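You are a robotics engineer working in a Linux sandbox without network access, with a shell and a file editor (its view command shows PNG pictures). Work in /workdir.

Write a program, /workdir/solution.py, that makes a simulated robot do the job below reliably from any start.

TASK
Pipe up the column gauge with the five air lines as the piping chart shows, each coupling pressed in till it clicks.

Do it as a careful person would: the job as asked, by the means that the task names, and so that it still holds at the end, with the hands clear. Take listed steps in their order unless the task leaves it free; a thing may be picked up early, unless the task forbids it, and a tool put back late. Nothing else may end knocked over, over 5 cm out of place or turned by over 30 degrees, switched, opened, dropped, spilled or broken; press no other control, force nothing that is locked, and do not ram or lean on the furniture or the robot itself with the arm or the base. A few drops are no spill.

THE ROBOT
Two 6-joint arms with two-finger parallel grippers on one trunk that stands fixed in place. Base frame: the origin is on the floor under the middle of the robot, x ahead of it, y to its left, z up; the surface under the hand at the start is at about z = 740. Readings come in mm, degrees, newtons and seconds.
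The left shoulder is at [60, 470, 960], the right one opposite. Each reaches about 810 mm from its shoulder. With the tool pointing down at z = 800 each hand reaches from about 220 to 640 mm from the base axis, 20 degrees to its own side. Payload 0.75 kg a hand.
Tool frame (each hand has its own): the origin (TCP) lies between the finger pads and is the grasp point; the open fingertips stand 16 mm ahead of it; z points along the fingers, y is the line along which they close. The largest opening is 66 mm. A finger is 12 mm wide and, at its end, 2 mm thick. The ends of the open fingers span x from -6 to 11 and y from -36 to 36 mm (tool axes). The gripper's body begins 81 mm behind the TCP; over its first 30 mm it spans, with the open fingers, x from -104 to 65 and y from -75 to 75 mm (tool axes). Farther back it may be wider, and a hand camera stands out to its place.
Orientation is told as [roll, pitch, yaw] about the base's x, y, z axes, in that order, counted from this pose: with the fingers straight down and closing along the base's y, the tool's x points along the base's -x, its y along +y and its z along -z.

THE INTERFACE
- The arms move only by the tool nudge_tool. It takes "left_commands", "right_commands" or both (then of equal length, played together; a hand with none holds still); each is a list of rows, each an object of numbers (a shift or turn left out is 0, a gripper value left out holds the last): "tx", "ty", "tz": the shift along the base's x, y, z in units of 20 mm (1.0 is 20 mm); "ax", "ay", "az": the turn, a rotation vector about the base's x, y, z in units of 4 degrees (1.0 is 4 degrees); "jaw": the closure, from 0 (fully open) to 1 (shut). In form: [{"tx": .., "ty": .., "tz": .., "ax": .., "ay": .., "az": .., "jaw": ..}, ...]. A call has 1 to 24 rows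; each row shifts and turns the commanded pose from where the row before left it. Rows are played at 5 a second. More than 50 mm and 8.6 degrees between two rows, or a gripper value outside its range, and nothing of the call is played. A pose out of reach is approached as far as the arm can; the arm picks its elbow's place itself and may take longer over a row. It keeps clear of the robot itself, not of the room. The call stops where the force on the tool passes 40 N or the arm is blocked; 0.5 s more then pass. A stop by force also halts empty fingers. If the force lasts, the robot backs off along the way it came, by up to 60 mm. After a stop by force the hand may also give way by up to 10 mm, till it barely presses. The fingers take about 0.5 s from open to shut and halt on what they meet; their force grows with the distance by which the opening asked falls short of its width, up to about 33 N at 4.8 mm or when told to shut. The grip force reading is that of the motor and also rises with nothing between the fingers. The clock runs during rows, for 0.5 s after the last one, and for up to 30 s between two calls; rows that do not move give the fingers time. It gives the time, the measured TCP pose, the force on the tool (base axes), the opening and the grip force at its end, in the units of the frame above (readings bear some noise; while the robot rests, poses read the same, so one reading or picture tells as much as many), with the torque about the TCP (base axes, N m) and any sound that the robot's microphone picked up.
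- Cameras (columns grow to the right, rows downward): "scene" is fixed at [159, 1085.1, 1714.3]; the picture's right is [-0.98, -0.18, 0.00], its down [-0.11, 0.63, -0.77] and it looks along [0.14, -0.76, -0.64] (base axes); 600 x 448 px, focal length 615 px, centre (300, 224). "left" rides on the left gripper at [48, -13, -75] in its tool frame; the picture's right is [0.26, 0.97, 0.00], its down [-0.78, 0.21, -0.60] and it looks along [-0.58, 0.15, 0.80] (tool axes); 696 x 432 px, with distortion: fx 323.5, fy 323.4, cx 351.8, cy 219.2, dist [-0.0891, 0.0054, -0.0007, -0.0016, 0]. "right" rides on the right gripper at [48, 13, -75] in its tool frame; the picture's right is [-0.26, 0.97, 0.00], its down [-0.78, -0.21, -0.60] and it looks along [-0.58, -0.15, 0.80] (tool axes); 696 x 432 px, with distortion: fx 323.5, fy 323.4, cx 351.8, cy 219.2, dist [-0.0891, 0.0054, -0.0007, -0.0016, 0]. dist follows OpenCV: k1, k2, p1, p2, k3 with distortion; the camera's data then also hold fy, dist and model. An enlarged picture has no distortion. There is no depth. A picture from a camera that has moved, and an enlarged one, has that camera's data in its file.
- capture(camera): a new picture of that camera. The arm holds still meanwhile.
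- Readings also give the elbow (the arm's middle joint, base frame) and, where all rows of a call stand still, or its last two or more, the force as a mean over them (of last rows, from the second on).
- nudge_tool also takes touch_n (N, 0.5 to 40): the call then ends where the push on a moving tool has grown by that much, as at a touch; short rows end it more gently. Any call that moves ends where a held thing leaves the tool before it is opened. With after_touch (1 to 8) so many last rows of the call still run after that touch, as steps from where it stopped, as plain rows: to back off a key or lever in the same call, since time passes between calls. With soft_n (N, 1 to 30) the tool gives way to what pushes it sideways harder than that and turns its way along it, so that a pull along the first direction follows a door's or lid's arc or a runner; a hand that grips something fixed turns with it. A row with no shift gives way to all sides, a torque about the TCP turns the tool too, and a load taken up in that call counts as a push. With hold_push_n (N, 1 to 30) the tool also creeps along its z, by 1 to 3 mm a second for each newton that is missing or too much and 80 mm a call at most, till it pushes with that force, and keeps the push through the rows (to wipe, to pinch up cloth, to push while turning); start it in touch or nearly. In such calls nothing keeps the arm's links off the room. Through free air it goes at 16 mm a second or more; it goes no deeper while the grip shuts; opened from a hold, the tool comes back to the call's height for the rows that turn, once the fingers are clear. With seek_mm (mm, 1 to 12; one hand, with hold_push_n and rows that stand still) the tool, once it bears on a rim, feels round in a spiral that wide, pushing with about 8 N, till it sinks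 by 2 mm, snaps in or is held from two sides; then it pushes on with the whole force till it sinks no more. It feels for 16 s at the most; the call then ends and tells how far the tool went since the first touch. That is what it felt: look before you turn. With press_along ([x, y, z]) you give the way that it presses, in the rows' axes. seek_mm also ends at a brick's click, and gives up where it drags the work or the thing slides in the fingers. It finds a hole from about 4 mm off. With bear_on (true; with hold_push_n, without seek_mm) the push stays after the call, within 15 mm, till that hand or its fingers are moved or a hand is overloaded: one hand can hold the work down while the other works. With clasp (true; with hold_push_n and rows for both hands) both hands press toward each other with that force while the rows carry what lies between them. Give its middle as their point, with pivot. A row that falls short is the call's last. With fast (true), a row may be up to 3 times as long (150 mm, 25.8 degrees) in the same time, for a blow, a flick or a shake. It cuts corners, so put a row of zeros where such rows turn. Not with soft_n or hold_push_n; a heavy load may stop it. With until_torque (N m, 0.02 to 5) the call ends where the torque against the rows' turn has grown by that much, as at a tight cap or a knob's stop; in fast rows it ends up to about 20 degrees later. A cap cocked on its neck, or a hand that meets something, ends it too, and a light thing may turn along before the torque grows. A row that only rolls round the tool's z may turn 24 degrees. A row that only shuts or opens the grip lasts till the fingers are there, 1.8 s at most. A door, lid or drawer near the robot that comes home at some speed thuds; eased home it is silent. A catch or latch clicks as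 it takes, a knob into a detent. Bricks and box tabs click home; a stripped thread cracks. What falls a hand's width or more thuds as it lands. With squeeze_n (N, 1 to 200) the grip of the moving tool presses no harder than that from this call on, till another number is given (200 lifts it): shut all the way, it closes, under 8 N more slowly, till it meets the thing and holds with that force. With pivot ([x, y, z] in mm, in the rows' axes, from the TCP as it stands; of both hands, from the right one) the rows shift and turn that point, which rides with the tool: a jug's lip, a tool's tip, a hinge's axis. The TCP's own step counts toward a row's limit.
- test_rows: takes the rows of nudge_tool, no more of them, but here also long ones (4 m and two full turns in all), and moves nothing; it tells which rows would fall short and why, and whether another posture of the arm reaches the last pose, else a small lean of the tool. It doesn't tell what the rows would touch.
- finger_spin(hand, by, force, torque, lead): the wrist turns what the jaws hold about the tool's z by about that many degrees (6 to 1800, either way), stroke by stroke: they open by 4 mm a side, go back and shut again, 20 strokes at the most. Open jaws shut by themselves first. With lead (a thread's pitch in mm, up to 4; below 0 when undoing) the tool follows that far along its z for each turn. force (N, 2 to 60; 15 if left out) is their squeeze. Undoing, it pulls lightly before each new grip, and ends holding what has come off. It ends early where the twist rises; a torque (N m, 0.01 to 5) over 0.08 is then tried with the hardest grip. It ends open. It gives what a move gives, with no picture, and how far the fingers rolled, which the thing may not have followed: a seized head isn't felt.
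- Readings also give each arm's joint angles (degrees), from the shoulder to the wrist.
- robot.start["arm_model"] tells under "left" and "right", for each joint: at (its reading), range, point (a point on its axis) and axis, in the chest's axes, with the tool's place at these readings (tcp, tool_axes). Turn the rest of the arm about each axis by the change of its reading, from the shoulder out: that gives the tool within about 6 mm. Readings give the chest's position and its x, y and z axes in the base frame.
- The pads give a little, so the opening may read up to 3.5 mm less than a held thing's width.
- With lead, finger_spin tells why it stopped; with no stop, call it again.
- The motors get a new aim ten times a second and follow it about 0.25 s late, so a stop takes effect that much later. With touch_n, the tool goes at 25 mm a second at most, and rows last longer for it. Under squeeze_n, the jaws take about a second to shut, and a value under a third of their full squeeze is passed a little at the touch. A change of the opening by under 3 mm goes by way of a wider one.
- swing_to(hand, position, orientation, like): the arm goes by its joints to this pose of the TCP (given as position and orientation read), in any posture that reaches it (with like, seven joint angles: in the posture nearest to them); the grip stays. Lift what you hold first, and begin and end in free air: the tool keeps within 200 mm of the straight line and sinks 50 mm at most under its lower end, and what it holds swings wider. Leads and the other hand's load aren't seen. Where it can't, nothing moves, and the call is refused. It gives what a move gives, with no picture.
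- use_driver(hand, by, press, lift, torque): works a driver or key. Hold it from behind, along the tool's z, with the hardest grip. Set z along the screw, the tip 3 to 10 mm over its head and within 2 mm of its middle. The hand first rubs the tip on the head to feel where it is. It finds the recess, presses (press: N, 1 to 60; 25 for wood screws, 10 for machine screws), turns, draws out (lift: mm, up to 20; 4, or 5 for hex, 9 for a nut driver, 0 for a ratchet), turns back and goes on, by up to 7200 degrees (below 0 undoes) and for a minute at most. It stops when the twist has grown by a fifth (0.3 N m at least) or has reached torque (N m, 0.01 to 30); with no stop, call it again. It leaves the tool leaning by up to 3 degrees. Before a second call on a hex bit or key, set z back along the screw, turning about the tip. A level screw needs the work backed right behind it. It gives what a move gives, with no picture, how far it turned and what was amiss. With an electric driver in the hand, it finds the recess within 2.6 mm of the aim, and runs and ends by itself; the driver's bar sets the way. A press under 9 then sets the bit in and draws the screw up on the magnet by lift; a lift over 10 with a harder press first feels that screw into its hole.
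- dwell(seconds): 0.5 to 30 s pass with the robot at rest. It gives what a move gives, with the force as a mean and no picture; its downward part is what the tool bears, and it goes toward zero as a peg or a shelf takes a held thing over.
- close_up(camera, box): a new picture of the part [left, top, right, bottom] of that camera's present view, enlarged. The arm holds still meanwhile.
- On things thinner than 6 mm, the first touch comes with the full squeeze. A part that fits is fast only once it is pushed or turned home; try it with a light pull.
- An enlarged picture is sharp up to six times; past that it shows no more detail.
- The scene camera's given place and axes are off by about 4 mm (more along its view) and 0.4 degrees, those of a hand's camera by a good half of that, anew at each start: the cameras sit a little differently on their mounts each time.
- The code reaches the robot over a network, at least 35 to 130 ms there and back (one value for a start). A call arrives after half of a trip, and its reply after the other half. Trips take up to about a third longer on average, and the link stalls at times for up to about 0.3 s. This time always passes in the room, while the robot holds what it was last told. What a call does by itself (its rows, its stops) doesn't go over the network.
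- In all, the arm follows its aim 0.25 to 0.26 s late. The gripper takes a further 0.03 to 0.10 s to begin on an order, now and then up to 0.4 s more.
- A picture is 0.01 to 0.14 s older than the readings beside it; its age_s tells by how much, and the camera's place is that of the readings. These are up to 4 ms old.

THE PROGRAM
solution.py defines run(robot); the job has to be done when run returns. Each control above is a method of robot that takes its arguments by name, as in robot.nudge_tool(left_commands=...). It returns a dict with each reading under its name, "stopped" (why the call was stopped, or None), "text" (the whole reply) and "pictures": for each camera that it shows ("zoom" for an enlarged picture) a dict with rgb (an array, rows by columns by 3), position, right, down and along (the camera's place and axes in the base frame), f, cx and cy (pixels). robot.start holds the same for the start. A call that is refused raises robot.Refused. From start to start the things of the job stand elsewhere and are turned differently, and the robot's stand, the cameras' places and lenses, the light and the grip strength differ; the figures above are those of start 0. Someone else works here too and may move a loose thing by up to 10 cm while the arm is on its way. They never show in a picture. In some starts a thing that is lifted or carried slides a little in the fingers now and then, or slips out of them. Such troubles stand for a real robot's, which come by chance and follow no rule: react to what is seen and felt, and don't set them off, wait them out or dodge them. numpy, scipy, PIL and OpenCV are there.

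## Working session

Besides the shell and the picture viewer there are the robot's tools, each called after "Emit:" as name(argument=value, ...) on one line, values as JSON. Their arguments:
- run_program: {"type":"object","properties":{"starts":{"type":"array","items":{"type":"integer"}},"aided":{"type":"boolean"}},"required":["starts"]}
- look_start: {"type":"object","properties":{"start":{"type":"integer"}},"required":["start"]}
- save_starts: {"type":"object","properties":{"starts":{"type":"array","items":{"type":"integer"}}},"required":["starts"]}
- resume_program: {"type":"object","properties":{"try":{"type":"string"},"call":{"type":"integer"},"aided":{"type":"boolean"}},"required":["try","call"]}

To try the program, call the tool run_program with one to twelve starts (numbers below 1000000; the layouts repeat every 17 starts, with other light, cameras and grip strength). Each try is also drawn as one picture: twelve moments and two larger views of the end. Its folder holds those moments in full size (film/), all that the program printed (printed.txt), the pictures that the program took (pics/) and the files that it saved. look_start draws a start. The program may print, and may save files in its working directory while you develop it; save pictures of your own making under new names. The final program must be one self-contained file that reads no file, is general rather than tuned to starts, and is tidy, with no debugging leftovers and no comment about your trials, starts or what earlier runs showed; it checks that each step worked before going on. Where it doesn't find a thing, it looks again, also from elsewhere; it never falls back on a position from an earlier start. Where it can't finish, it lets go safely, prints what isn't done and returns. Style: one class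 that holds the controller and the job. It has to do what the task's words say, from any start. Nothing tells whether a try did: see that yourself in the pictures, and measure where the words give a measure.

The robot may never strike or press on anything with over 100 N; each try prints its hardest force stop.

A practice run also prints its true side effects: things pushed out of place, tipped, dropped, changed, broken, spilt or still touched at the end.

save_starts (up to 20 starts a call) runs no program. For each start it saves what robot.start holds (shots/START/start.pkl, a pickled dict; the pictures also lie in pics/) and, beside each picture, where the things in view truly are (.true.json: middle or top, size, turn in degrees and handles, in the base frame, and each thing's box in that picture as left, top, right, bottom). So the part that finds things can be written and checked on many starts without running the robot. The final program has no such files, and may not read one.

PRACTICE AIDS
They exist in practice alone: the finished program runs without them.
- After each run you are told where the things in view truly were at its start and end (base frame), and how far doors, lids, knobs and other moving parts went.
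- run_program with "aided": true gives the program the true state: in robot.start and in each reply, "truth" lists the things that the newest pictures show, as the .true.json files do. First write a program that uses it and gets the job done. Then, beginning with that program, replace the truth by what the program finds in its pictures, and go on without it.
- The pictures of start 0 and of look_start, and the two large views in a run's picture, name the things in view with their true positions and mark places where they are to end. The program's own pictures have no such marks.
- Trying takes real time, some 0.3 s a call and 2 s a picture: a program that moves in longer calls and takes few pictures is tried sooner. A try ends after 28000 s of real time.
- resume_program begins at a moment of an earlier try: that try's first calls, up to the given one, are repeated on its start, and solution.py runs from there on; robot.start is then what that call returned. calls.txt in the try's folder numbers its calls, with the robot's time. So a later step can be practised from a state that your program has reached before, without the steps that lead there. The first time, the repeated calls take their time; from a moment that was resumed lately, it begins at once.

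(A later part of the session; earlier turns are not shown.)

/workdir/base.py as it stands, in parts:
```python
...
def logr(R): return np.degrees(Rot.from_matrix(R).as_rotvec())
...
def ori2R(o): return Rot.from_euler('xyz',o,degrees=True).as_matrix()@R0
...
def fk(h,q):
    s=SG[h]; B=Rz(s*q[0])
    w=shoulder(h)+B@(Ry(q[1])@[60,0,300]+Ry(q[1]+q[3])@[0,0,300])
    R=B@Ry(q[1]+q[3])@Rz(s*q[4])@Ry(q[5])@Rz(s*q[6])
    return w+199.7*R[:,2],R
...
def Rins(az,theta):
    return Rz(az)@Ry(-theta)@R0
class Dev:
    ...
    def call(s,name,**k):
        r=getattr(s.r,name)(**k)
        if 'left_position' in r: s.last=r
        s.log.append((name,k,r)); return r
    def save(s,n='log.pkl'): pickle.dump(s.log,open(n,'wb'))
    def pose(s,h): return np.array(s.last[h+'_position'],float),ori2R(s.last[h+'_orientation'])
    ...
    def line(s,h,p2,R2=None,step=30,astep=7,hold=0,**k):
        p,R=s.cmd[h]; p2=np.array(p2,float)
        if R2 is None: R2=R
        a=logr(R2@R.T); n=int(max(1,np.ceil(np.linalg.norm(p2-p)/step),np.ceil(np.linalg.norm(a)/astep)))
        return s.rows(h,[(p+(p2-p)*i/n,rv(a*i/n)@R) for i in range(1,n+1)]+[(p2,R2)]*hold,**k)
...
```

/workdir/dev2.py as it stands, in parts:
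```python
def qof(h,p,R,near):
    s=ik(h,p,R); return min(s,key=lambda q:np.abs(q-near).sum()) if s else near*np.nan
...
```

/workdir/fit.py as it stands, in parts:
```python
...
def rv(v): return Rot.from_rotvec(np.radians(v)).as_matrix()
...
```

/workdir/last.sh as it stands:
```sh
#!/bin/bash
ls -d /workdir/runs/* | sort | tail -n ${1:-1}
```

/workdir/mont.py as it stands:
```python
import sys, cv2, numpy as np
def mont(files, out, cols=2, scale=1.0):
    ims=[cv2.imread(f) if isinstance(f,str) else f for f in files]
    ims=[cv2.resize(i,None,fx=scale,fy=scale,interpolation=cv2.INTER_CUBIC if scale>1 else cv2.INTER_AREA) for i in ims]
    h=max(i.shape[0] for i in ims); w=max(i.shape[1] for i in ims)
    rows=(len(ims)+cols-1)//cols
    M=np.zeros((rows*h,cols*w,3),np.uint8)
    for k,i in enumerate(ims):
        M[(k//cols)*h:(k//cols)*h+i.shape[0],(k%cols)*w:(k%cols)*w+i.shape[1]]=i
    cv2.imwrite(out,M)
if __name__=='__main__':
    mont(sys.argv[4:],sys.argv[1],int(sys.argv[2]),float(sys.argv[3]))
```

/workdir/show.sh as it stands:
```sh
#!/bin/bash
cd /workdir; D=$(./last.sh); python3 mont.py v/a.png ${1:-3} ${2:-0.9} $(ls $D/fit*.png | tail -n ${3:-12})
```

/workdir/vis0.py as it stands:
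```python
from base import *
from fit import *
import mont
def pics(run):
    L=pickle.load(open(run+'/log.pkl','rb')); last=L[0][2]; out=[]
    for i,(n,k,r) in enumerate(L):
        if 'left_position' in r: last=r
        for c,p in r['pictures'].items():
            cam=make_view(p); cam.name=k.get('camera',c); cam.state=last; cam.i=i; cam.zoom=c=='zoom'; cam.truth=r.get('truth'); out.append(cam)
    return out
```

```bash
cd /workdir; cat $(./last.sh)/printed.txt; ./show.sh
```

```text
TABLE [-0.4  8.9  1.9] [0.1 1.  0. ] 0.9657142857142857
STOP stopped in row 4 (left hand): the force on the tool changed by as much as was asked; the commanded pose now lies on the row's line, as far along as the tool got
touch p [403.2 529.1 757.9] err [0. 0. 0. 0. 0. 0.] q [  8.7  28.8   0.  125.3 -57.5  41.  -42.9] F [1.5, -0.6, 5.2] w 32.9
[-2.6 -0.6 -0.6]
HELD 0.70 [6.01, 0.24, 14.76] [-1.4 57.6  0.8] 0.78 collar -0.00(80%) joint -0.00(92%) nose 0.00(100%) rim 0.07(37%) sleeve -0.01(66%) tip 0.00(100%)
HELD 0.63 [5.2, 0.54, 15.55] [-1.6 57.6  0.8] 0.71 collar -0.01(66%) joint -0.01(96%) nose -0.02(63%) rim 0.12(50%) sleeve -0.03(72%) tip -0.01(100%)
PORT 0.38 [587.3 452.  793.1] [-2.7 -1.9 -7.6] 0.52 tip-port [-40.9   8.1   1.7] tilt [-3.1  3.5] true [537.0, 468.0, 808.0] 3
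     e [3.9 0.1 4.8] [ 0.5 -1.5 -1. ] lag [-0.1  0.  -0.8 -0.2  0.7 -1. ]
     e [-0.3  1.1  0.3] [ 0.1 -0.1  0.2] lag [-0.2 -0.1 -0.6  0.1  0.6 -1.3]
     e [-0.8  0.2  0. ] [0.  0.1 0.1] lag [-0.2 -0.2 -0.4 -0.   0.5 -1.2]
     e [-0.3 -0.6  0.3] [-0.   0.   0.2] lag [-0.1 -0.3 -0.2  0.2  0.4 -1.3]
     e [-1.2 -1.3  0.1] [ 0.1  0.1 -0.2] lag [ 0.  -0.5  0.   0.1  0.3 -1.3]
     e [-0.5 -1.2  1. ] [ 0.1 -0.  -0.3] lag [ 0.1 -0.8  0.1 -0.2  0.3 -1.2]
     e [ 0.8 -0.   1.7] [-0.  -0.3  0.1] lag [ 0.2 -0.9  0.1  0.2  0.3 -1.4]
     e [1.6 0.4 2.4] [ 0.2 -0.7  0.1] lag [ 0.2 -1.1  0.1  0.8  0.3 -2.2]
     e [ 1.1  0.2 -5. ] [-0.2 -0.4  0. ] lag [ 0.2 -1.2  0.1  1.3  0.4 -2.4]
     e [-1.6  0.8 -8.8] [-0.1  1.  -0. ] lag [ 0.  -0.2 -0.1  0.9  0.4 -2.2]
     e [-0.3  0.3 -0.9] [-0.1  0.1 -0.2] lag [-0.1  0.  -0.2  0.5  0.6 -2. ]
     e [-0.1  0.6  0.7] [-0.1 -0.  -0. ] lag [-0.2 -0.  -0.2  0.3  0.8 -1.8]
     e [0.3 0.7 1. ] [-0.1 -0.2  0. ] lag [-0.3 -0.1 -0.3  0.3  1.  -1.8]
     e [ 0.1 -0.6  0.1] [ 0.2  0.  -0.1] lag [-0.2 -0.2 -0.3  0.1  0.8 -1.7]
     e [-0.1 -0.6  0. ] [ 0.2  0.  -0. ] lag [-0.1 -0.3 -0.3  0.1  0.6 -1.8]
     e [-0.2 -0.7  0. ] [ 0.   0.1 -0.1] lag [-0.  -0.3 -0.2 -0.   0.5 -1.6]
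   held drift [-0.2 -0.7 -0.6] [0.4 0.4 0. ] 0.59
PORT 0.64 [602.  447.2 787.2] [-0.4 -3.2 -1.8] 1.00 tip-port [-14.8   5.1  16.4] tilt [-1.7 -2.6] true [575.0, 456.0, 818.0] 3
     e [13.5 -7.4 -9. ] [ 2.4 -1.3  0.1] lag [ 0.1 -0.4 -0.2 -0.3  0.3 -1.2]
     e [ 2.6  0.5 -1.1] [-0.2 -0.4  0.4] lag [ 0.1  0.1 -0.5  0.7  0.3 -2. ]
     e [-0.6 -0.7  0.4] [ 0.  -0.1 -0.2] lag [ 0.2 -0.  -0.4  0.8  0.5 -2.2]
     e [-0.8 -0.7  0.3] [ 0.  -0.  -0.2] lag [ 0.2 -0.1 -0.3  0.6  0.6 -2.2]
     e [-1.   0.1 -1. ] [0.  0.4 0.2] lag [ 0.2 -0.3 -0.1  0.5  0.3 -1.9]
     e [-0.7 -0.2 -0.1] [-0.2  0.3  0.3] lag [ 0.3 -0.4  0.1  0.6  0.2 -1.5]
     e [-0.5 -0.3  0.6] [-0.2  0.  -0.1] lag [ 0.2 -0.5  0.2  0.5  0.4 -1.4]
     e [-0.5  0.1  0.3] [-0.1  0.1 -0.1] lag [ 0.2 -0.5  0.3  0.2  0.5 -1.1]
   held drift [-0.1 -0.6 -0.5] [ 0.4 -0.1  0. ] 0.54
PORT 0.71 [602.2 447.9 786.5] [-0.4 -3.1 -1.8] 1.00 tip-port [-0.5 -1.2  6.6] tilt [ 0.  -0.3] true [589.0, 449.0, 808.0] 1
     e [ 0.1  0.8 -4.2] [-0.   0.1 -0. ] lag [ 0.1 -0.6  0.3  0.1  0.6 -1. ]
     e [ 0.8  1.4 -3.6] [-0.   0.   0.1] lag [-0.   0.1  0.   0.4  0.7 -1.5]
     e [2.5 1.1 1.5] [ 0.2 -0.5  0.1] lag [-0.1  0.1 -0.4  0.5  0.7 -1.7]
     e [ 0.7 -0.1  1.1] [ 0.3  0.  -0.2] lag [-0.   0.  -0.6 -0.1  0.5 -1.4]
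     e [ 1.3 -0.6  2. ] [ 0.1 -0.2 -0.2] lag [ 0.  -0.1 -0.9 -0.4  0.4 -1. ]
     e [0.9 0.3 2.3] [-0.  -0.4 -0.1] lag [-0.  -0.3 -1.  -0.4  0.6 -1.1]
     e [-0.9  1.  -0. ] [-0.1  0.1  0.4] lag [-0.1 -0.4 -0.7  0.1  0.5 -1.3]
     e [-2.1  0.  -1.2] [0.1 0.4 0.1] lag [-0.1 -0.6 -0.3 -0.   0.3 -1.3]
   held drift [ 0.  -1.1 -0.6] [0.5 0.2 0. ] 0.55
PORT 0.67 [601.4 447.7 786.3] [-0.6 -3.3 -2.7] 0.85 tip-port [0.9 1.6 2.1] tilt [-0.7 -0. ] true [590.0, 452.0, 803.0] 1
tip [1.5 2.1 1.7] F [-1.1, 0.0, 1.1] [ 0.1 -0.3  0.1  0.7  0.6 -1.8] []
tip [ 1.1  1.9 -0.9] F [-3.0, 0.1, 1.4] [ 0.1 -0.2 -0.1  0.6  0.6 -1.9] []
tip [ 1.8  1.  -1.3] F [-5.1, 0.5, 5.0] [ 0.   0.  -0.1  0.4  0.3 -1.8] []
tip [ 2.   0.8 -1.5] F [-7.0, -0.4, 8.2] [ 0.1  0.4 -0.1  0.7  0.2 -2.2] []
tip [ 2.9  0.8 -1.5] F [-9.1, -0.8, 10.6] [ 0.1  0.6 -0.2  0.5 -0.  -2.3] []
tip [ 3.7  0.2 -1.8] F [-8.1, -1.9, 11.9] [ 0.1  0.8 -0.1  0.6 -0.2 -2.5] []
tip [ 5.5 -0.6 -2.4] F [-7.1, 0.6, 14.5] [-0.1  1.  -0.   0.3 -0.2 -2.4] []
tip [ 5.1 -1.1 -7.3] F [-6.8, -0.5, 13.1] [-0.2  0.8 -0.   0.2 -0.1 -2. ] []
tip [ 5.6 -1.3 -7.6] F [-9.2, -0.7, 15.8] [-0.1  1.1 -0.   0.4 -0.2 -2.5] []
tip [ 6.6 -1.9 -8.1] F [-10.9, -1.4, 18.7] [-0.1  1.2 -0.   0.1 -0.5 -2.3] []
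tip [ 7.3 -2.2 -8.4] F [-11.8, 0.0, 21.2] [-0.1  1.5 -0.1  0.  -0.8 -2.1] []
tip [ 7.9 -2.3 -9.2] F [-11.9, -1.2, 22.0] [-0.1  1.7 -0.1  0.1 -0.7 -2.4] []
tip [  8.9  -2.9 -11.7] F [-9.8, -2.5, 21.0] [-0.2  1.7  0.1  0.3 -0.8 -2.5] []
tip [  9.2  -3.4 -16.8] F [-7.4, -1.2, 19.0] [-0.3  1.4  0.2  0.2 -0.8 -2.1] []
   held drift [ 0.3 -0.   0.2] [ 1.4  0.1 -0. ] 0.15
PORT 0.28 [602.1 449.  786.4] [-0.4 -2.9 -1.6] 0.66 tip-port [  8.3  -4.5 -17.6] tilt [ 1.9 -1.8] true [593.0, 448.0, 794.0] 12
```

View /workdir/v/a.png

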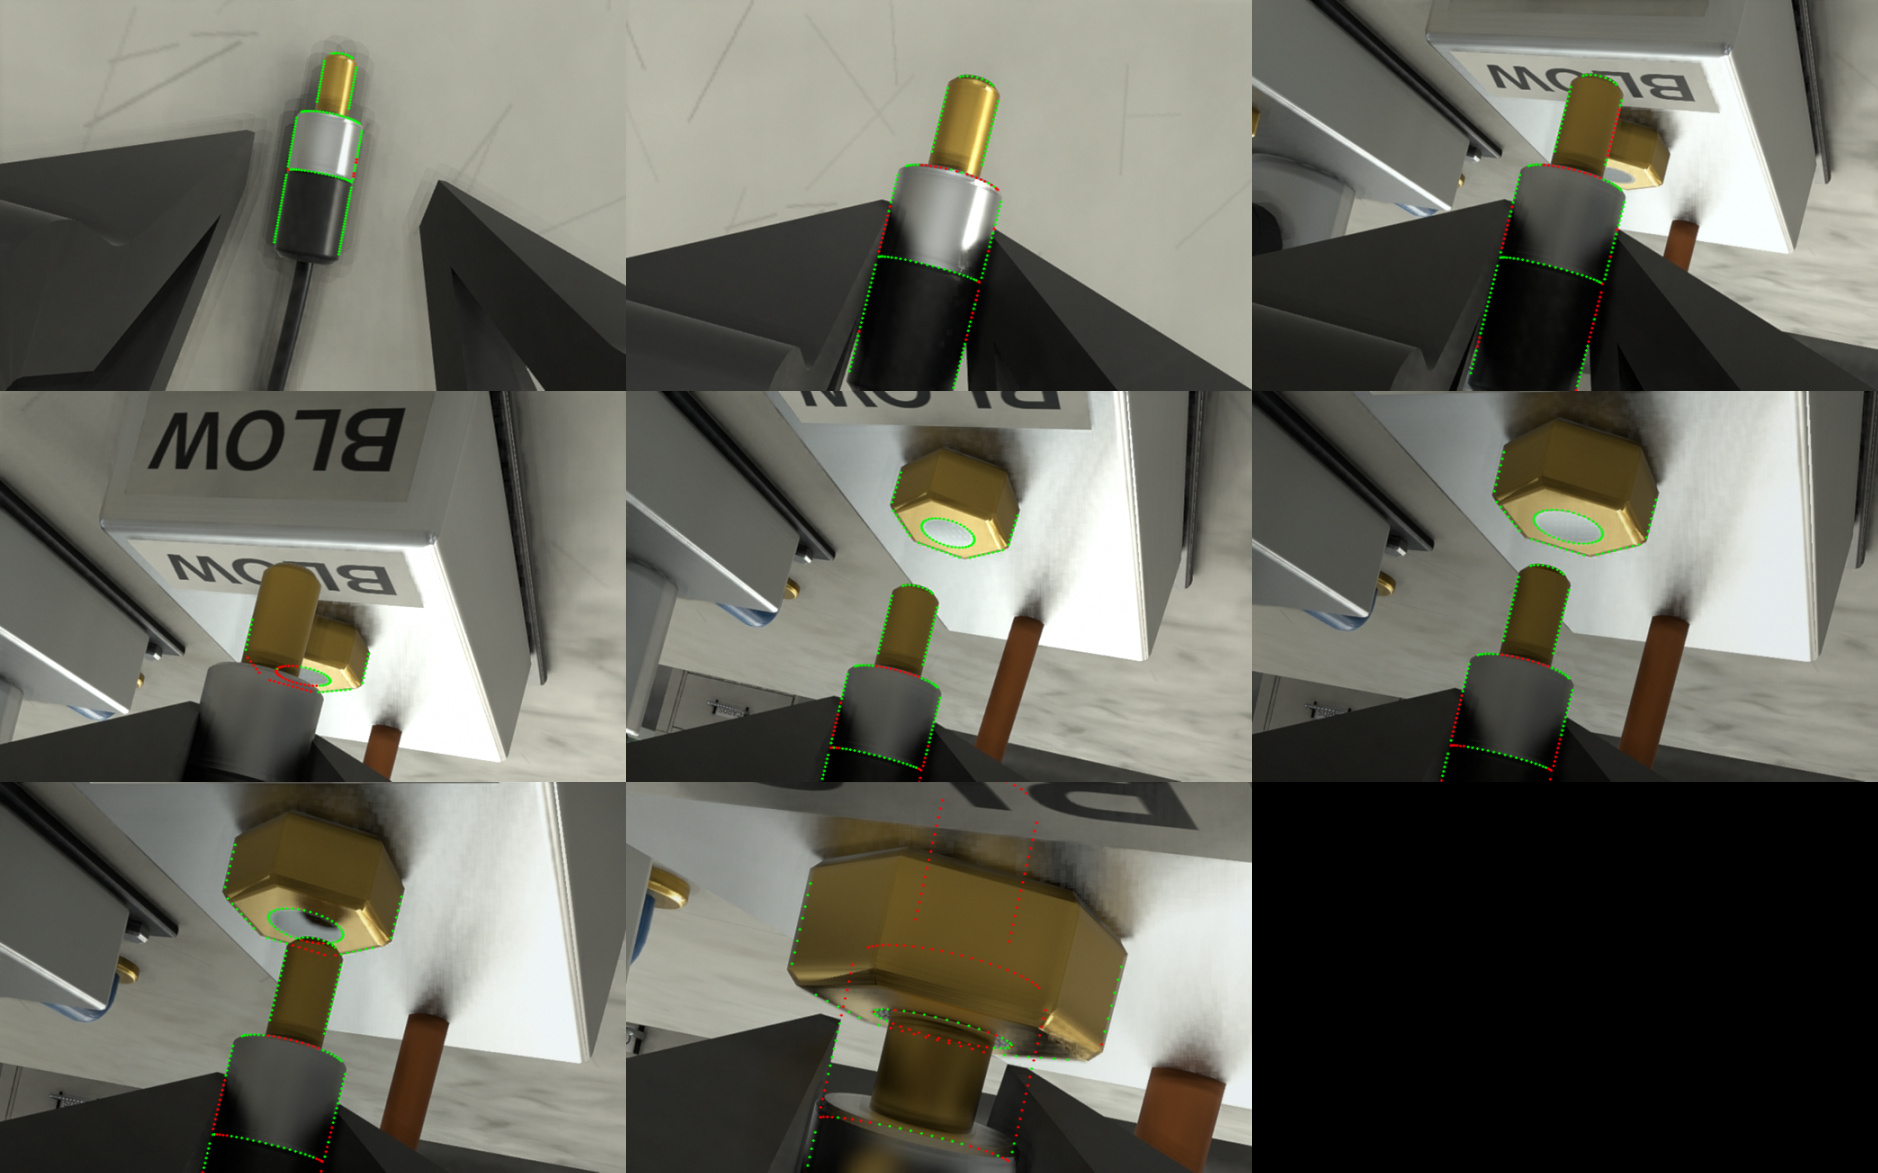

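```bash
cd /workdir; cat > t.py <<'E'
from vis0 import *
np.set_printoptions(precision=2)
exec(open('dev2.py').read())
JJ=[0,1,3,4,5,6]
def jac(h,q):
    p,R=fk(h,q); J=[]
    for j in JJ:
        q2=q.copy(); q2[j]+=1e-3; p2,R2=fk(h,q2); J.append(np.r_[(p2-p)/1e-3,logr(R2@R.T)/1e-3])
    return np.array(J).T
L=pickle.load(open('runs/007_start4/log.pkl','rb')); h='left'
s=L[0][2]; p=np.array(s['left_position']); R=ori2R(s['left_orientation'])
rows=[]
for n,k,r in L:
    if n=='nudge_tool' and 'left_commands' in k:
        for c in k['left_commands']:
            p=p+20*np.array([c.get(a,0) for a in ('tx','ty','tz')]); R=rv(4*np.array([c.get(a,0) for a in ('ax','ay','az')]))@R
        m=np.array(r['left_position']); Rm=ori2R(r['left_orientation'])
        if r['stopped']: p,R=m,Rm
        q=np.array(r['left_joint angles']); J=jac(h,q); lg=np.linalg.solve(J,np.r_[p-m,logr(R@Rm.T)])
        tau=J[:3].T@r['left_contact_force']*57.3/1000+J[3:].T@r['left_ft_torque']
        rows.append(np.r_[r['clock'],lg,tau,qof(h,m,Rm,q)[JJ]])
A=np.array(rows); A=A[A[:,0]>28]
for j in range(6):
    c=np.polyfit(A[:,1+j],A[:,7+j],1); print(j,'K Nm/rad %.1f'%(c[0]*57.3),'zero lag %.2f'%(-c[1]/c[0]),'rms %.2f'%np.std(A[:,7+j]-np.polyval(c,A[:,1+j])))
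import matplotlib
E
python3 t.py 2>&1 | tail -8
cat > e1.py <<'E'
JJ=[0,1,3,4,5,6]
def run(robot):
    d=Dev(robot); h='left'; rng=np.random.default_rng(0); out=[]
    try:
        d.line(h,[520,300,900],Rins(-10,57),step=20,astep=6)
        q0=qof(h,*d.cmd[h],d.q(h)); x=np.zeros(6); t=time.time()
        for i in range(70):
            if i%7==0: dirn=rng.choice([-1,1],6)*rng.uniform(.1,.45,6)*[.6,1,1,1.3,1,1.3]
            x=x+dirn; q=q0.copy(); q[JJ]+=x
            d.rows(h,[fk(h,q)]*(1 if i<35 else 3))
            m=qof(h,*d.pose(h),q)[JJ]-q0[JJ]
            out.append(np.r_[x,m])
            if i%7==6: d.call('dwell',seconds=2); out.append(np.r_[x,qof(h,*d.pose(h),q)[JJ]-q0[JJ]])
        np.save('o.npy',np.array(out)); print(time.time()-t,d.last['clock'])
    finally: d.save()
E
cat base.py fit.py dev2.py e1.py > solution.py
```

```text
2 K Nm/rad -92.4 zero lag -0.20 rms 0.81
3 K Nm/rad -9.6 zero lag 0.22 rms 0.19
4 K Nm/rad -129.7 zero lag 0.55 rms 0.50
5 K Nm/rad -2.8 zero lag -1.54 rms 0.03
Traceback (most recent call last):
  File "/workdir/t.py", line 25, in <module>
    import matplotlib
ModuleNotFoundError: No module named 'matplotlib'
```

Emit:
run_program(starts=[4,9], aided=true)

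```text
start 4: the program ran to its end; ended at 102 s after 81 calls; force stops 0; side effects: none; picture: runs/008_start4/film.png
truly, at the start (base frame, mm): black air line middle [385.0, 362.0, 743.0]; black coupling middle [408.0, 532.0, 747.0], turned -10.0 degrees; black coupling middle [363.0, 192.0, 747.0], turned -10.0 degrees; blue air line middle [409.0, -147.0, 743.0]; blue coupling middle [382.0, 33.0, 747.0], turned 2.0 degrees; blue coupling middle [431.0, -327.0, 747.0], turned -1.0 degrees; yellow air line middle [497.0, 90.0, 742.0]; yellow coupling middle [507.0, 372.0, 747.0], turned -5.0 degrees; yellow coupling middle [488.0, -191.0, 747.0], turned -4.0 degrees; red air line middle [414.0, 46.0, 743.0]; red coupling middle [418.0, 256.0, 747.0], turned -8.0 degrees; red coupling middle [382.0, -159.0, 747.0], turned -108.0 degrees; green air line middle [447.0, 51.0, 742.0]; green coupling middle [464.0, 322.0, 747.0], turned -4.0 degrees; green coupling middle [430.0, -220.0, 747.0], turned -3.0 degrees
truly, at the end (base frame, mm): black air line middle [385.0, 362.0, 743.0]; black coupling middle [408.0, 532.0, 747.0], turned -10.0 degrees; black coupling middle [363.0, 192.0, 747.0], turned -10.0 degrees; blue air line middle [409.0, -147.0, 743.0]; blue coupling middle [382.0, 33.0, 747.0], turned 2.0 degrees; blue coupling middle [431.0, -327.0, 747.0], turned -1.0 degrees; yellow air line middle [497.0, 90.0, 742.0]; yellow coupling middle [507.0, 372.0, 747.0], turned -5.0 degrees; yellow coupling middle [488.0, -191.0, 747.0], turned -4.0 degrees; red air line middle [414.0, 46.0, 743.0]; red coupling middle [418.0, 256.0, 747.0], turned -8.0 degrees; red coupling middle [382.0, -159.0, 747.0], turned -108.0 degrees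; green air line middle [447.0, 51.0, 742.0]; green coupling middle [464.0, 322.0, 747.0], turned -4.0 degrees; green coupling middle [430.0, -220.0, 747.0], turned -3.0 degrees
104.43564558029175 102.1

start 9: the program ran to its end; ended at 98 s after 81 calls; force stops 0; side effects: none; picture: runs/008_start9/film.png
truly, at the start (base frame, mm): black air line middle [334.0, 140.0, 743.0]; black coupling middle [343.0, 311.0, 747.0], turned -5.0 degrees; black coupling middle [334.0, -32.0, 747.0], turned 1.0 degrees; blue air line middle [392.0, -306.0, 745.0]; blue coupling middle [326.0, -138.0, 747.0], turned -69.0 degrees; blue coupling middle [466.0, -471.0, 747.0], turned 20.0 degrees; yellow air line middle [452.0, -38.0, 742.0]; yellow coupling middle [458.0, 244.0, 747.0], turned -4.0 degrees; yellow coupling middle [445.0, -319.0, 747.0], turned -4.0 degrees; red air line middle [366.0, -110.0, 744.0]; red coupling middle [440.0, 81.0, 747.0], turned 2.0 degrees; red coupling middle [347.0, -319.0, 747.0], turned 1.0 degrees; green air line middle [385.0, -72.0, 742.0]; green coupling middle [391.0, 199.0, 747.0], turned -4.0 degrees; green coupling middle [368.0, -341.0, 747.0], turned -7.0 degrees
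truly, at the end (base frame, mm): black air line middle [334.0, 140.0, 743.0]; black coupling middle [343.0, 311.0, 747.0], turned -5.0 degrees; black coupling middle [334.0, -32.0, 747.0], turned 1.0 degrees; blue air line middle [392.0, -306.0, 745.0]; blue coupling middle [326.0, -138.0, 747.0], turned -69.0 degrees; blue coupling middle [466.0, -471.0, 747.0], turned 20.0 degrees; yellow air line middle [452.0, -38.0, 742.0]; yellow coupling middle [458.0, 244.0, 747.0], turned -4.0 degrees; yellow coupling middle [445.0, -319.0, 747.0], turned -4.0 degrees; red air line middle [366.0, -110.0, 744.0]; red coupling middle [440.0, 81.0, 747.0], turned 2.0 degrees; red coupling middle [347.0, -319.0, 747.0], turned 1.0 degrees; green air line middle [385.0, -72.0, 742.0]; green coupling middle [391.0, 199.0, 747.0], turned -4.0 degrees; green coupling middle [368.0, -341.0, 747.0], turned -7.0 degrees
101.42583441734314 98.4
```

```bash
cd /workdir; cat > t2.py <<'E'
import numpy as np,cv2,sys,mont
ims=[]
for D in sys.argv[1:]:
  A=np.load(D+'/o.npy')
  for j in range(6):
    im=np.full((300,900,3),255,np.uint8); x=A[:,j]; m=A[:,6+j]; lo=min(x.min(),m.min()); hi=max(x.max(),m.max())
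    f=lambda v:(280-(v-lo)/(hi-lo)*260)
    t=np.arange(len(x))*11+10
    for v,c in ((f(x),(255,0,0)),(f(m),(0,0,255)),(150-(x-m)*100,(0,150,0))):
        cv2.polylines(im,[np.c_[t,v].astype(np.int32)],False,c,1,cv2.LINE_AA)
        for a,b in zip(t,v): cv2.circle(im,(int(a),int(b)),2,c,-1)
    for y in (50,100,150,200,250): cv2.line(im,(0,y),(900,y),(200,200,200),1)
    cv2.putText(im,'j%d %.1f..%.1f'%(j,lo,hi),(5,15),0,.5,(0,0,0)); ims.append(im)
ims=[ims[i+6*k] for i in range(6) for k in range(2)]
mont.mont(ims,'v/a.png',2,1)
E
python3 t2.py $(./last.sh 2)
```

```text
(no output)
```

View /workdir/v/a.png

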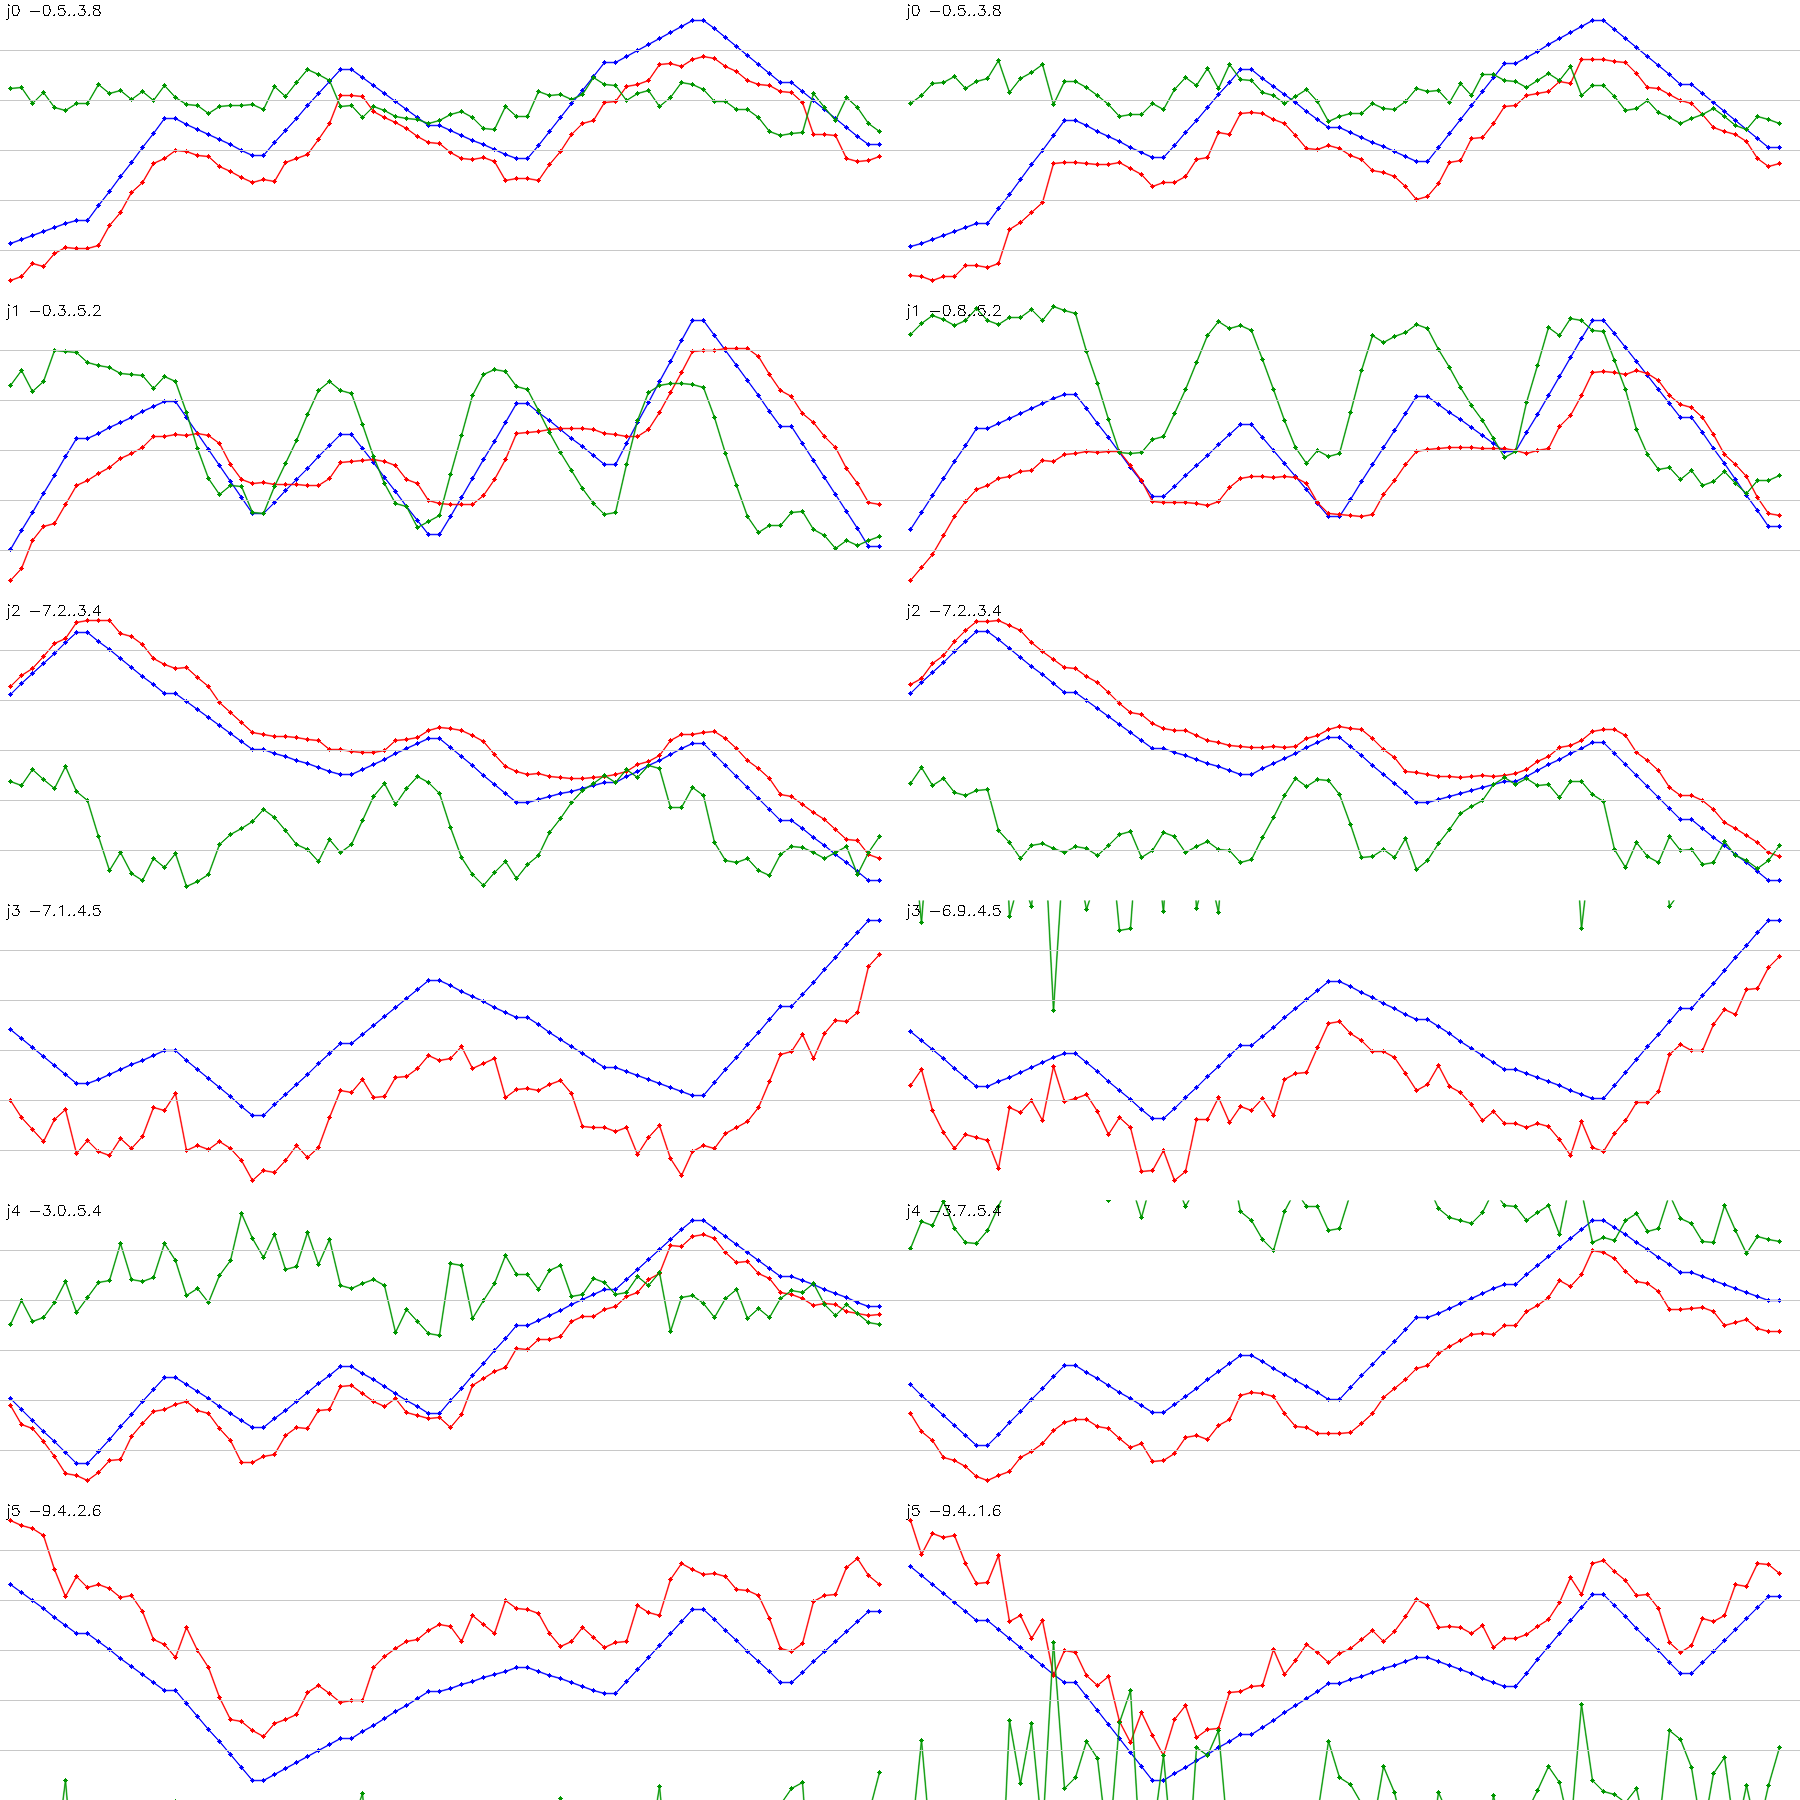

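```bash
cd /workdir; cat > t.py <<'E'
from vis0 import *
np.set_printoptions(precision=2)
exec(open('dev2.py').read())
JJ=[0,1,3,4,5,6]
def jac(h,q):
    p,R=fk(h,q); J=[]
    for j in JJ:
        q2=q.copy(); q2[j]+=1e-3; p2,R2=fk(h,q2); J.append(np.r_[(p2-p)/1e-3,logr(R2@R.T)/1e-3])
    return np.array(J).T
for run in ('008_start4','008_start9'):
  L=pickle.load(open('runs/%s/log.pkl'%run,'rb')); h='left'
  s=L[0][2]; p=np.array(s['left_position']); R=ori2R(s['left_orientation'])
  rows=[]
  for n,k,r in L:
    if n=='nudge_tool' and 'left_commands' in k:
        for c in k['left_commands']:
            p=p+20*np.array([c.get(a,0) for a in ('tx','ty','tz')]); R=rv(4*np.array([c.get(a,0) for a in ('ax','ay','az')]))@R
        m=np.array(r['left_position']); Rm=ori2R(r['left_orientation'])
        q=np.array(r['left_joint angles']); J=jac(h,q); lg=np.linalg.solve(J,np.r_[p-m,logr(R@Rm.T)])
        tau=J[:3].T@r['left_contact_force']*57.3/1000+J[3:].T@r['left_ft_torque']
        rows.append(np.r_[r['clock'],lg,tau,qof(h,m,Rm,q)[JJ],q[JJ],p-m,logr(R@Rm.T)])
  A=np.array(rows)
  for j in range(6):
    c=np.polyfit(A[:,1+j],A[:,7+j],1); print(j,'K Nm/rad %.1f'%(c[0]*57.3),'zero lag %.2f'%(-c[1]/c[0]),'rms %.2f'%np.std(A[:,7+j]-np.polyval(c,A[:,1+j])),'std tau %.2f'%A[:,7+j].std(), 'ik-read',(A[:,13+j]-A[:,19+j]).mean().round(2),(A[:,13+j]-A[:,19+j]).std().round(2))
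  print(A[20:45,[1,7,2,8,3,9,5,11,25,26,27,28,29,30]]); print(A[0,19:25])
E
python3 t.py
```

```text
0 K Nm/rad -15.6 zero lag 0.51 rms 0.28 std tau 0.28 ik-read -0.01 0.04
1 K Nm/rad -59.4 zero lag 0.24 rms 0.36 std tau 0.74 ik-read -0.06 0.04
2 K Nm/rad -82.0 zero lag -0.63 rms 0.42 std tau 0.68 ik-read 0.1 0.04
3 K Nm/rad 0.5 zero lag 1.06 rms 0.07 std tau 0.07 ik-read -0.16 0.18
4 K Nm/rad -11.4 zero lag 0.19 rms 0.23 std tau 0.24 ik-read 0.07 0.06
5 K Nm/rad -0.7 zero lag -2.48 rms 0.03 std tau 0.03 ik-read 0.2 0.16
[[ 0.46  0.4  -0.41  0.53 -0.75  0.3   1.35 -0.2   5.81 -1.92 10.51 -0.17 -2.01  0.73]
 [ 0.46  0.47 -0.66  1.57 -0.67  1.24  1.09 -0.63  5.06 -1.76 11.55 -0.42 -1.84  0.89]
 [ 0.64  0.04 -0.39  0.43 -0.65  0.36  1.13 -0.19  4.06 -2.78  9.15 -0.32 -1.58  0.8 ]
 [ 0.54 -0.33 -0.16  0.82 -0.78  0.93  0.78 -0.29  4.06 -2.58  7.04 -0.27 -1.17  0.76]
 [ 0.68  0.09  0.08  0.06 -0.93  0.44  0.82 -0.19  4.13 -4.07  6.02 -0.15 -1.15  0.52]
 [ 0.81 -0.14  0.34  0.37 -0.97  0.75  1.15 -0.24  4.3  -3.66  4.49 -0.03 -1.11  0.89]
 [ 0.76 -0.49  0.59 -0.14 -1.1   0.83  0.83 -0.09  4.16 -3.74  2.26  0.04 -0.7   0.83]
 [ 0.7  -0.24  0.67 -0.15 -0.88  0.8   1.1  -0.15  3.6  -3.2   1.11  0.21 -0.78  0.67]
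 [ 0.44 -0.5   0.58 -0.1  -1.01  1.    0.64 -0.15  4.34 -2.86  1.85 -0.02 -0.64  0.55]
 [ 0.33 -0.04  0.25  0.15 -0.7   0.83  0.66 -0.14  3.45 -1.39  2.89 -0.16 -0.66  0.71]
 [ 0.44 -0.08 -0.08  0.71 -0.45  0.17  0.68 -0.06  2.15 -0.42  3.72  0.1  -0.63  0.88]
 [ 0.4   0.32 -0.35  0.16 -0.32 -0.93  0.61  0.08  1.74  0.33  4.95 -0.03 -0.63  1.04]
 [ 0.34 -0.03 -0.55  0.44 -0.53 -0.52  0.15  0.04  2.32 -0.94  6.98  0.06 -0.7   0.53]
 [ 0.32  0.05 -0.58  0.88 -0.37 -0.32  0.37 -0.04  1.99  0.28  6.6  -0.05 -0.69  0.9 ]
 [ 0.3   0.08 -0.79  0.68 -0.24 -0.54  0.25  0.04  1.35  0.49  7.31 -0.31 -0.6   1.01]
 [ 0.27 -0.09 -0.72  1.23 -0.31  0.23  0.14 -0.16  1.5   0.29  6.93 -0.12 -0.57  0.78]
 [ 0.36 -0.18 -0.26  0.29 -0.75 -0.23  0.83 -0.    4.46 -0.55  7.43  0.04 -1.2   0.9 ]
 [ 0.39  0.04  0.13  0.09 -1.06  0.38  0.84 -0.17  5.61 -2.08  6.32 -0.17 -1.19  0.78]
 [ 0.33 -0.13  0.54 -0.43 -1.24  0.25  0.3  -0.02  5.15 -1.72  2.22  0.33 -0.46  0.63]
 [ 0.22  0.05  0.75 -0.59 -1.35  0.22  0.48 -0.02  6.27 -1.25  1.81  0.19 -0.58  0.77]
 [ 0.21 -0.    0.79 -0.18 -1.22  0.78  0.65 -0.18  5.89 -1.08  1.19  0.09 -0.61  0.8 ]
 [ 0.44 -0.15  0.78 -0.14 -1.1   0.26  0.92 -0.05  4.99 -0.51  0.57  0.41 -0.56  1.13]
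 [ 0.34 -0.05  0.62 -0.11 -1.27  1.13  0.73 -0.21  5.97 -1.05  2.75  0.2  -0.76  0.98]
 [ 0.59 -0.42  0.39 -0.17 -1.04  0.6   0.59 -0.05  3.94 -3.14  3.13  0.31 -0.71  0.49]
 [ 0.55  0.25  0.16 -0.08 -0.81  0.58  0.78 -0.2   3.49 -2.73  4.51 -0.   -0.92  0.58]]
[  25.    13.7  125.3 -141.7   19.2  152.1]
0 K Nm/rad -18.2 zero lag 0.77 rms 0.25 std tau 0.26 ik-read -0.0 0.04
1 K Nm/rad -56.9 zero lag 0.76 rms 0.31 std tau 0.68 ik-read -0.07 0.04
2 K Nm/rad -88.8 zero lag -0.63 rms 0.30 std tau 0.58 ik-read 0.09 0.04
3 K Nm/rad -0.3 zero lag 3.26 rms 0.06 std tau 0.06 ik-read -0.13 0.2
4 K Nm/rad -1.8 zero lag -1.01 rms 0.21 std tau 0.21 ik-read 0.05 0.06
5 K Nm/rad -1.0 zero lag -1.76 rms 0.04 std tau 0.04 ik-read 0.17 0.18
[[ 0.36  0.01 -0.06  1.09 -1.04  0.82  1.3  -0.31  7.21 -1.52  9.11 -0.22 -1.86  0.97]
 [ 0.47  0.68  0.06  0.68 -0.97  0.21  1.72 -0.24  7.16 -2.16  8.95 -0.18 -2.13  0.87]
 [ 0.61  0.25  0.34  0.64 -0.84  0.7   1.69 -0.38  5.56 -1.88  5.35 -0.17 -1.56  1.17]
 [ 0.73 -0.34  0.58  0.1  -1.    0.68  1.42 -0.15  5.16 -3.28  3.54  0.07 -1.27  0.85]
 [ 0.66 -0.3   0.86  0.26 -0.94  0.88  1.65 -0.17  5.23 -3.87  2.02 -0.01 -1.35  0.55]
 [ 0.82 -0.02  1.13 -0.05 -0.89  0.76  2.09 -0.18  5.   -3.96  0.29 -0.04 -1.34  0.86]
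 [ 0.63 -0.06  1.28 -0.18 -0.97  0.68  1.89 -0.15  5.46 -3.24 -0.84  0.09 -1.18  0.74]
 [ 0.87  0.57  1.2  -0.55 -0.98 -0.04  1.94 -0.1   4.8  -3.5  -0.69  0.16 -1.1   1.04]
 [ 0.72 -0.07  1.24 -0.5  -1.1   0.36  1.39 -0.02  4.74 -3.46 -1.55  0.07 -0.69  0.91]
 [ 0.58  0.22  0.9  -0.62 -0.85 -0.3   1.11  0.08  3.65 -2.19 -0.91 -0.07 -0.48  1.01]
 [ 0.55  0.63  0.6   0.2  -0.66 -0.43  0.98 -0.02  2.75 -0.52 -0.38  0.22 -0.36  1.18]
 [ 0.46  0.28  0.29  0.19 -0.44 -0.32  1.37  0.05  3.04 -0.17  2.45 -0.2  -0.88  1.26]
 [ 0.54  0.38  0.    0.7  -0.26 -0.33  1.59 -0.07  2.62 -0.04  4.28 -0.08 -1.19  1.22]
 [ 0.61 -0.17 -0.16  0.67 -0.34 -0.47  1.42  0.13  2.59 -0.72  5.5  -0.13 -1.19  1.16]
 [ 0.49  0.44 -0.02  0.61 -0.28 -0.43  1.42 -0.03  2.55 -0.21  4.21 -0.13 -1.09  1.1 ]
 [ 0.29  0.27 -0.08  1.17 -0.29 -0.11  1.19 -0.19  2.9   0.39  4.53 -0.39 -1.    1.11]
 [ 0.37 -0.17  0.36  0.36 -0.73  0.19  1.56 -0.07  5.26 -0.45  4.33 -0.13 -1.36  1.13]
 [ 0.37 -0.1   0.78  0.43 -1.05  0.96  1.66 -0.3   6.71 -0.88  2.92  0.06 -1.37  1.09]
 [ 0.47 -0.03  1.13 -0.09 -1.04  0.68  1.73 -0.16  6.05 -1.12 -0.08  0.29 -1.08  1.08]
 [ 0.42  0.13  1.06 -0.04 -0.98  0.45  1.57 -0.15  5.57 -1.05 -0.19 -0.09 -0.91  1.21]
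 [ 0.41 -0.17  1.13  0.4  -1.05  1.19  1.67 -0.25  6.09 -0.88 -0.11  0.11 -1.04  1.16]
 [ 0.5  -0.28  1.16 -0.51 -0.86  0.22  1.75  0.03  4.89 -0.41 -1.63  0.31 -0.85  1.23]
 [ 0.63 -0.27  1.24 -0.53 -1.17  0.23  1.78  0.06  5.97 -1.65 -0.55  0.38 -1.04  1.2 ]
 [ 0.61 -0.1   1.   -0.45 -0.91  0.41  1.42 -0.02  4.34 -2.94 -0.27  0.34 -0.93  0.56]
 [ 0.48 -0.02  0.81 -0.06 -0.78  0.39  1.32 -0.02  3.99 -1.13  0.01  0.17 -0.77  0.96]]
[  25.1   13.   125.2 -140.2   18.3  150.5]
```

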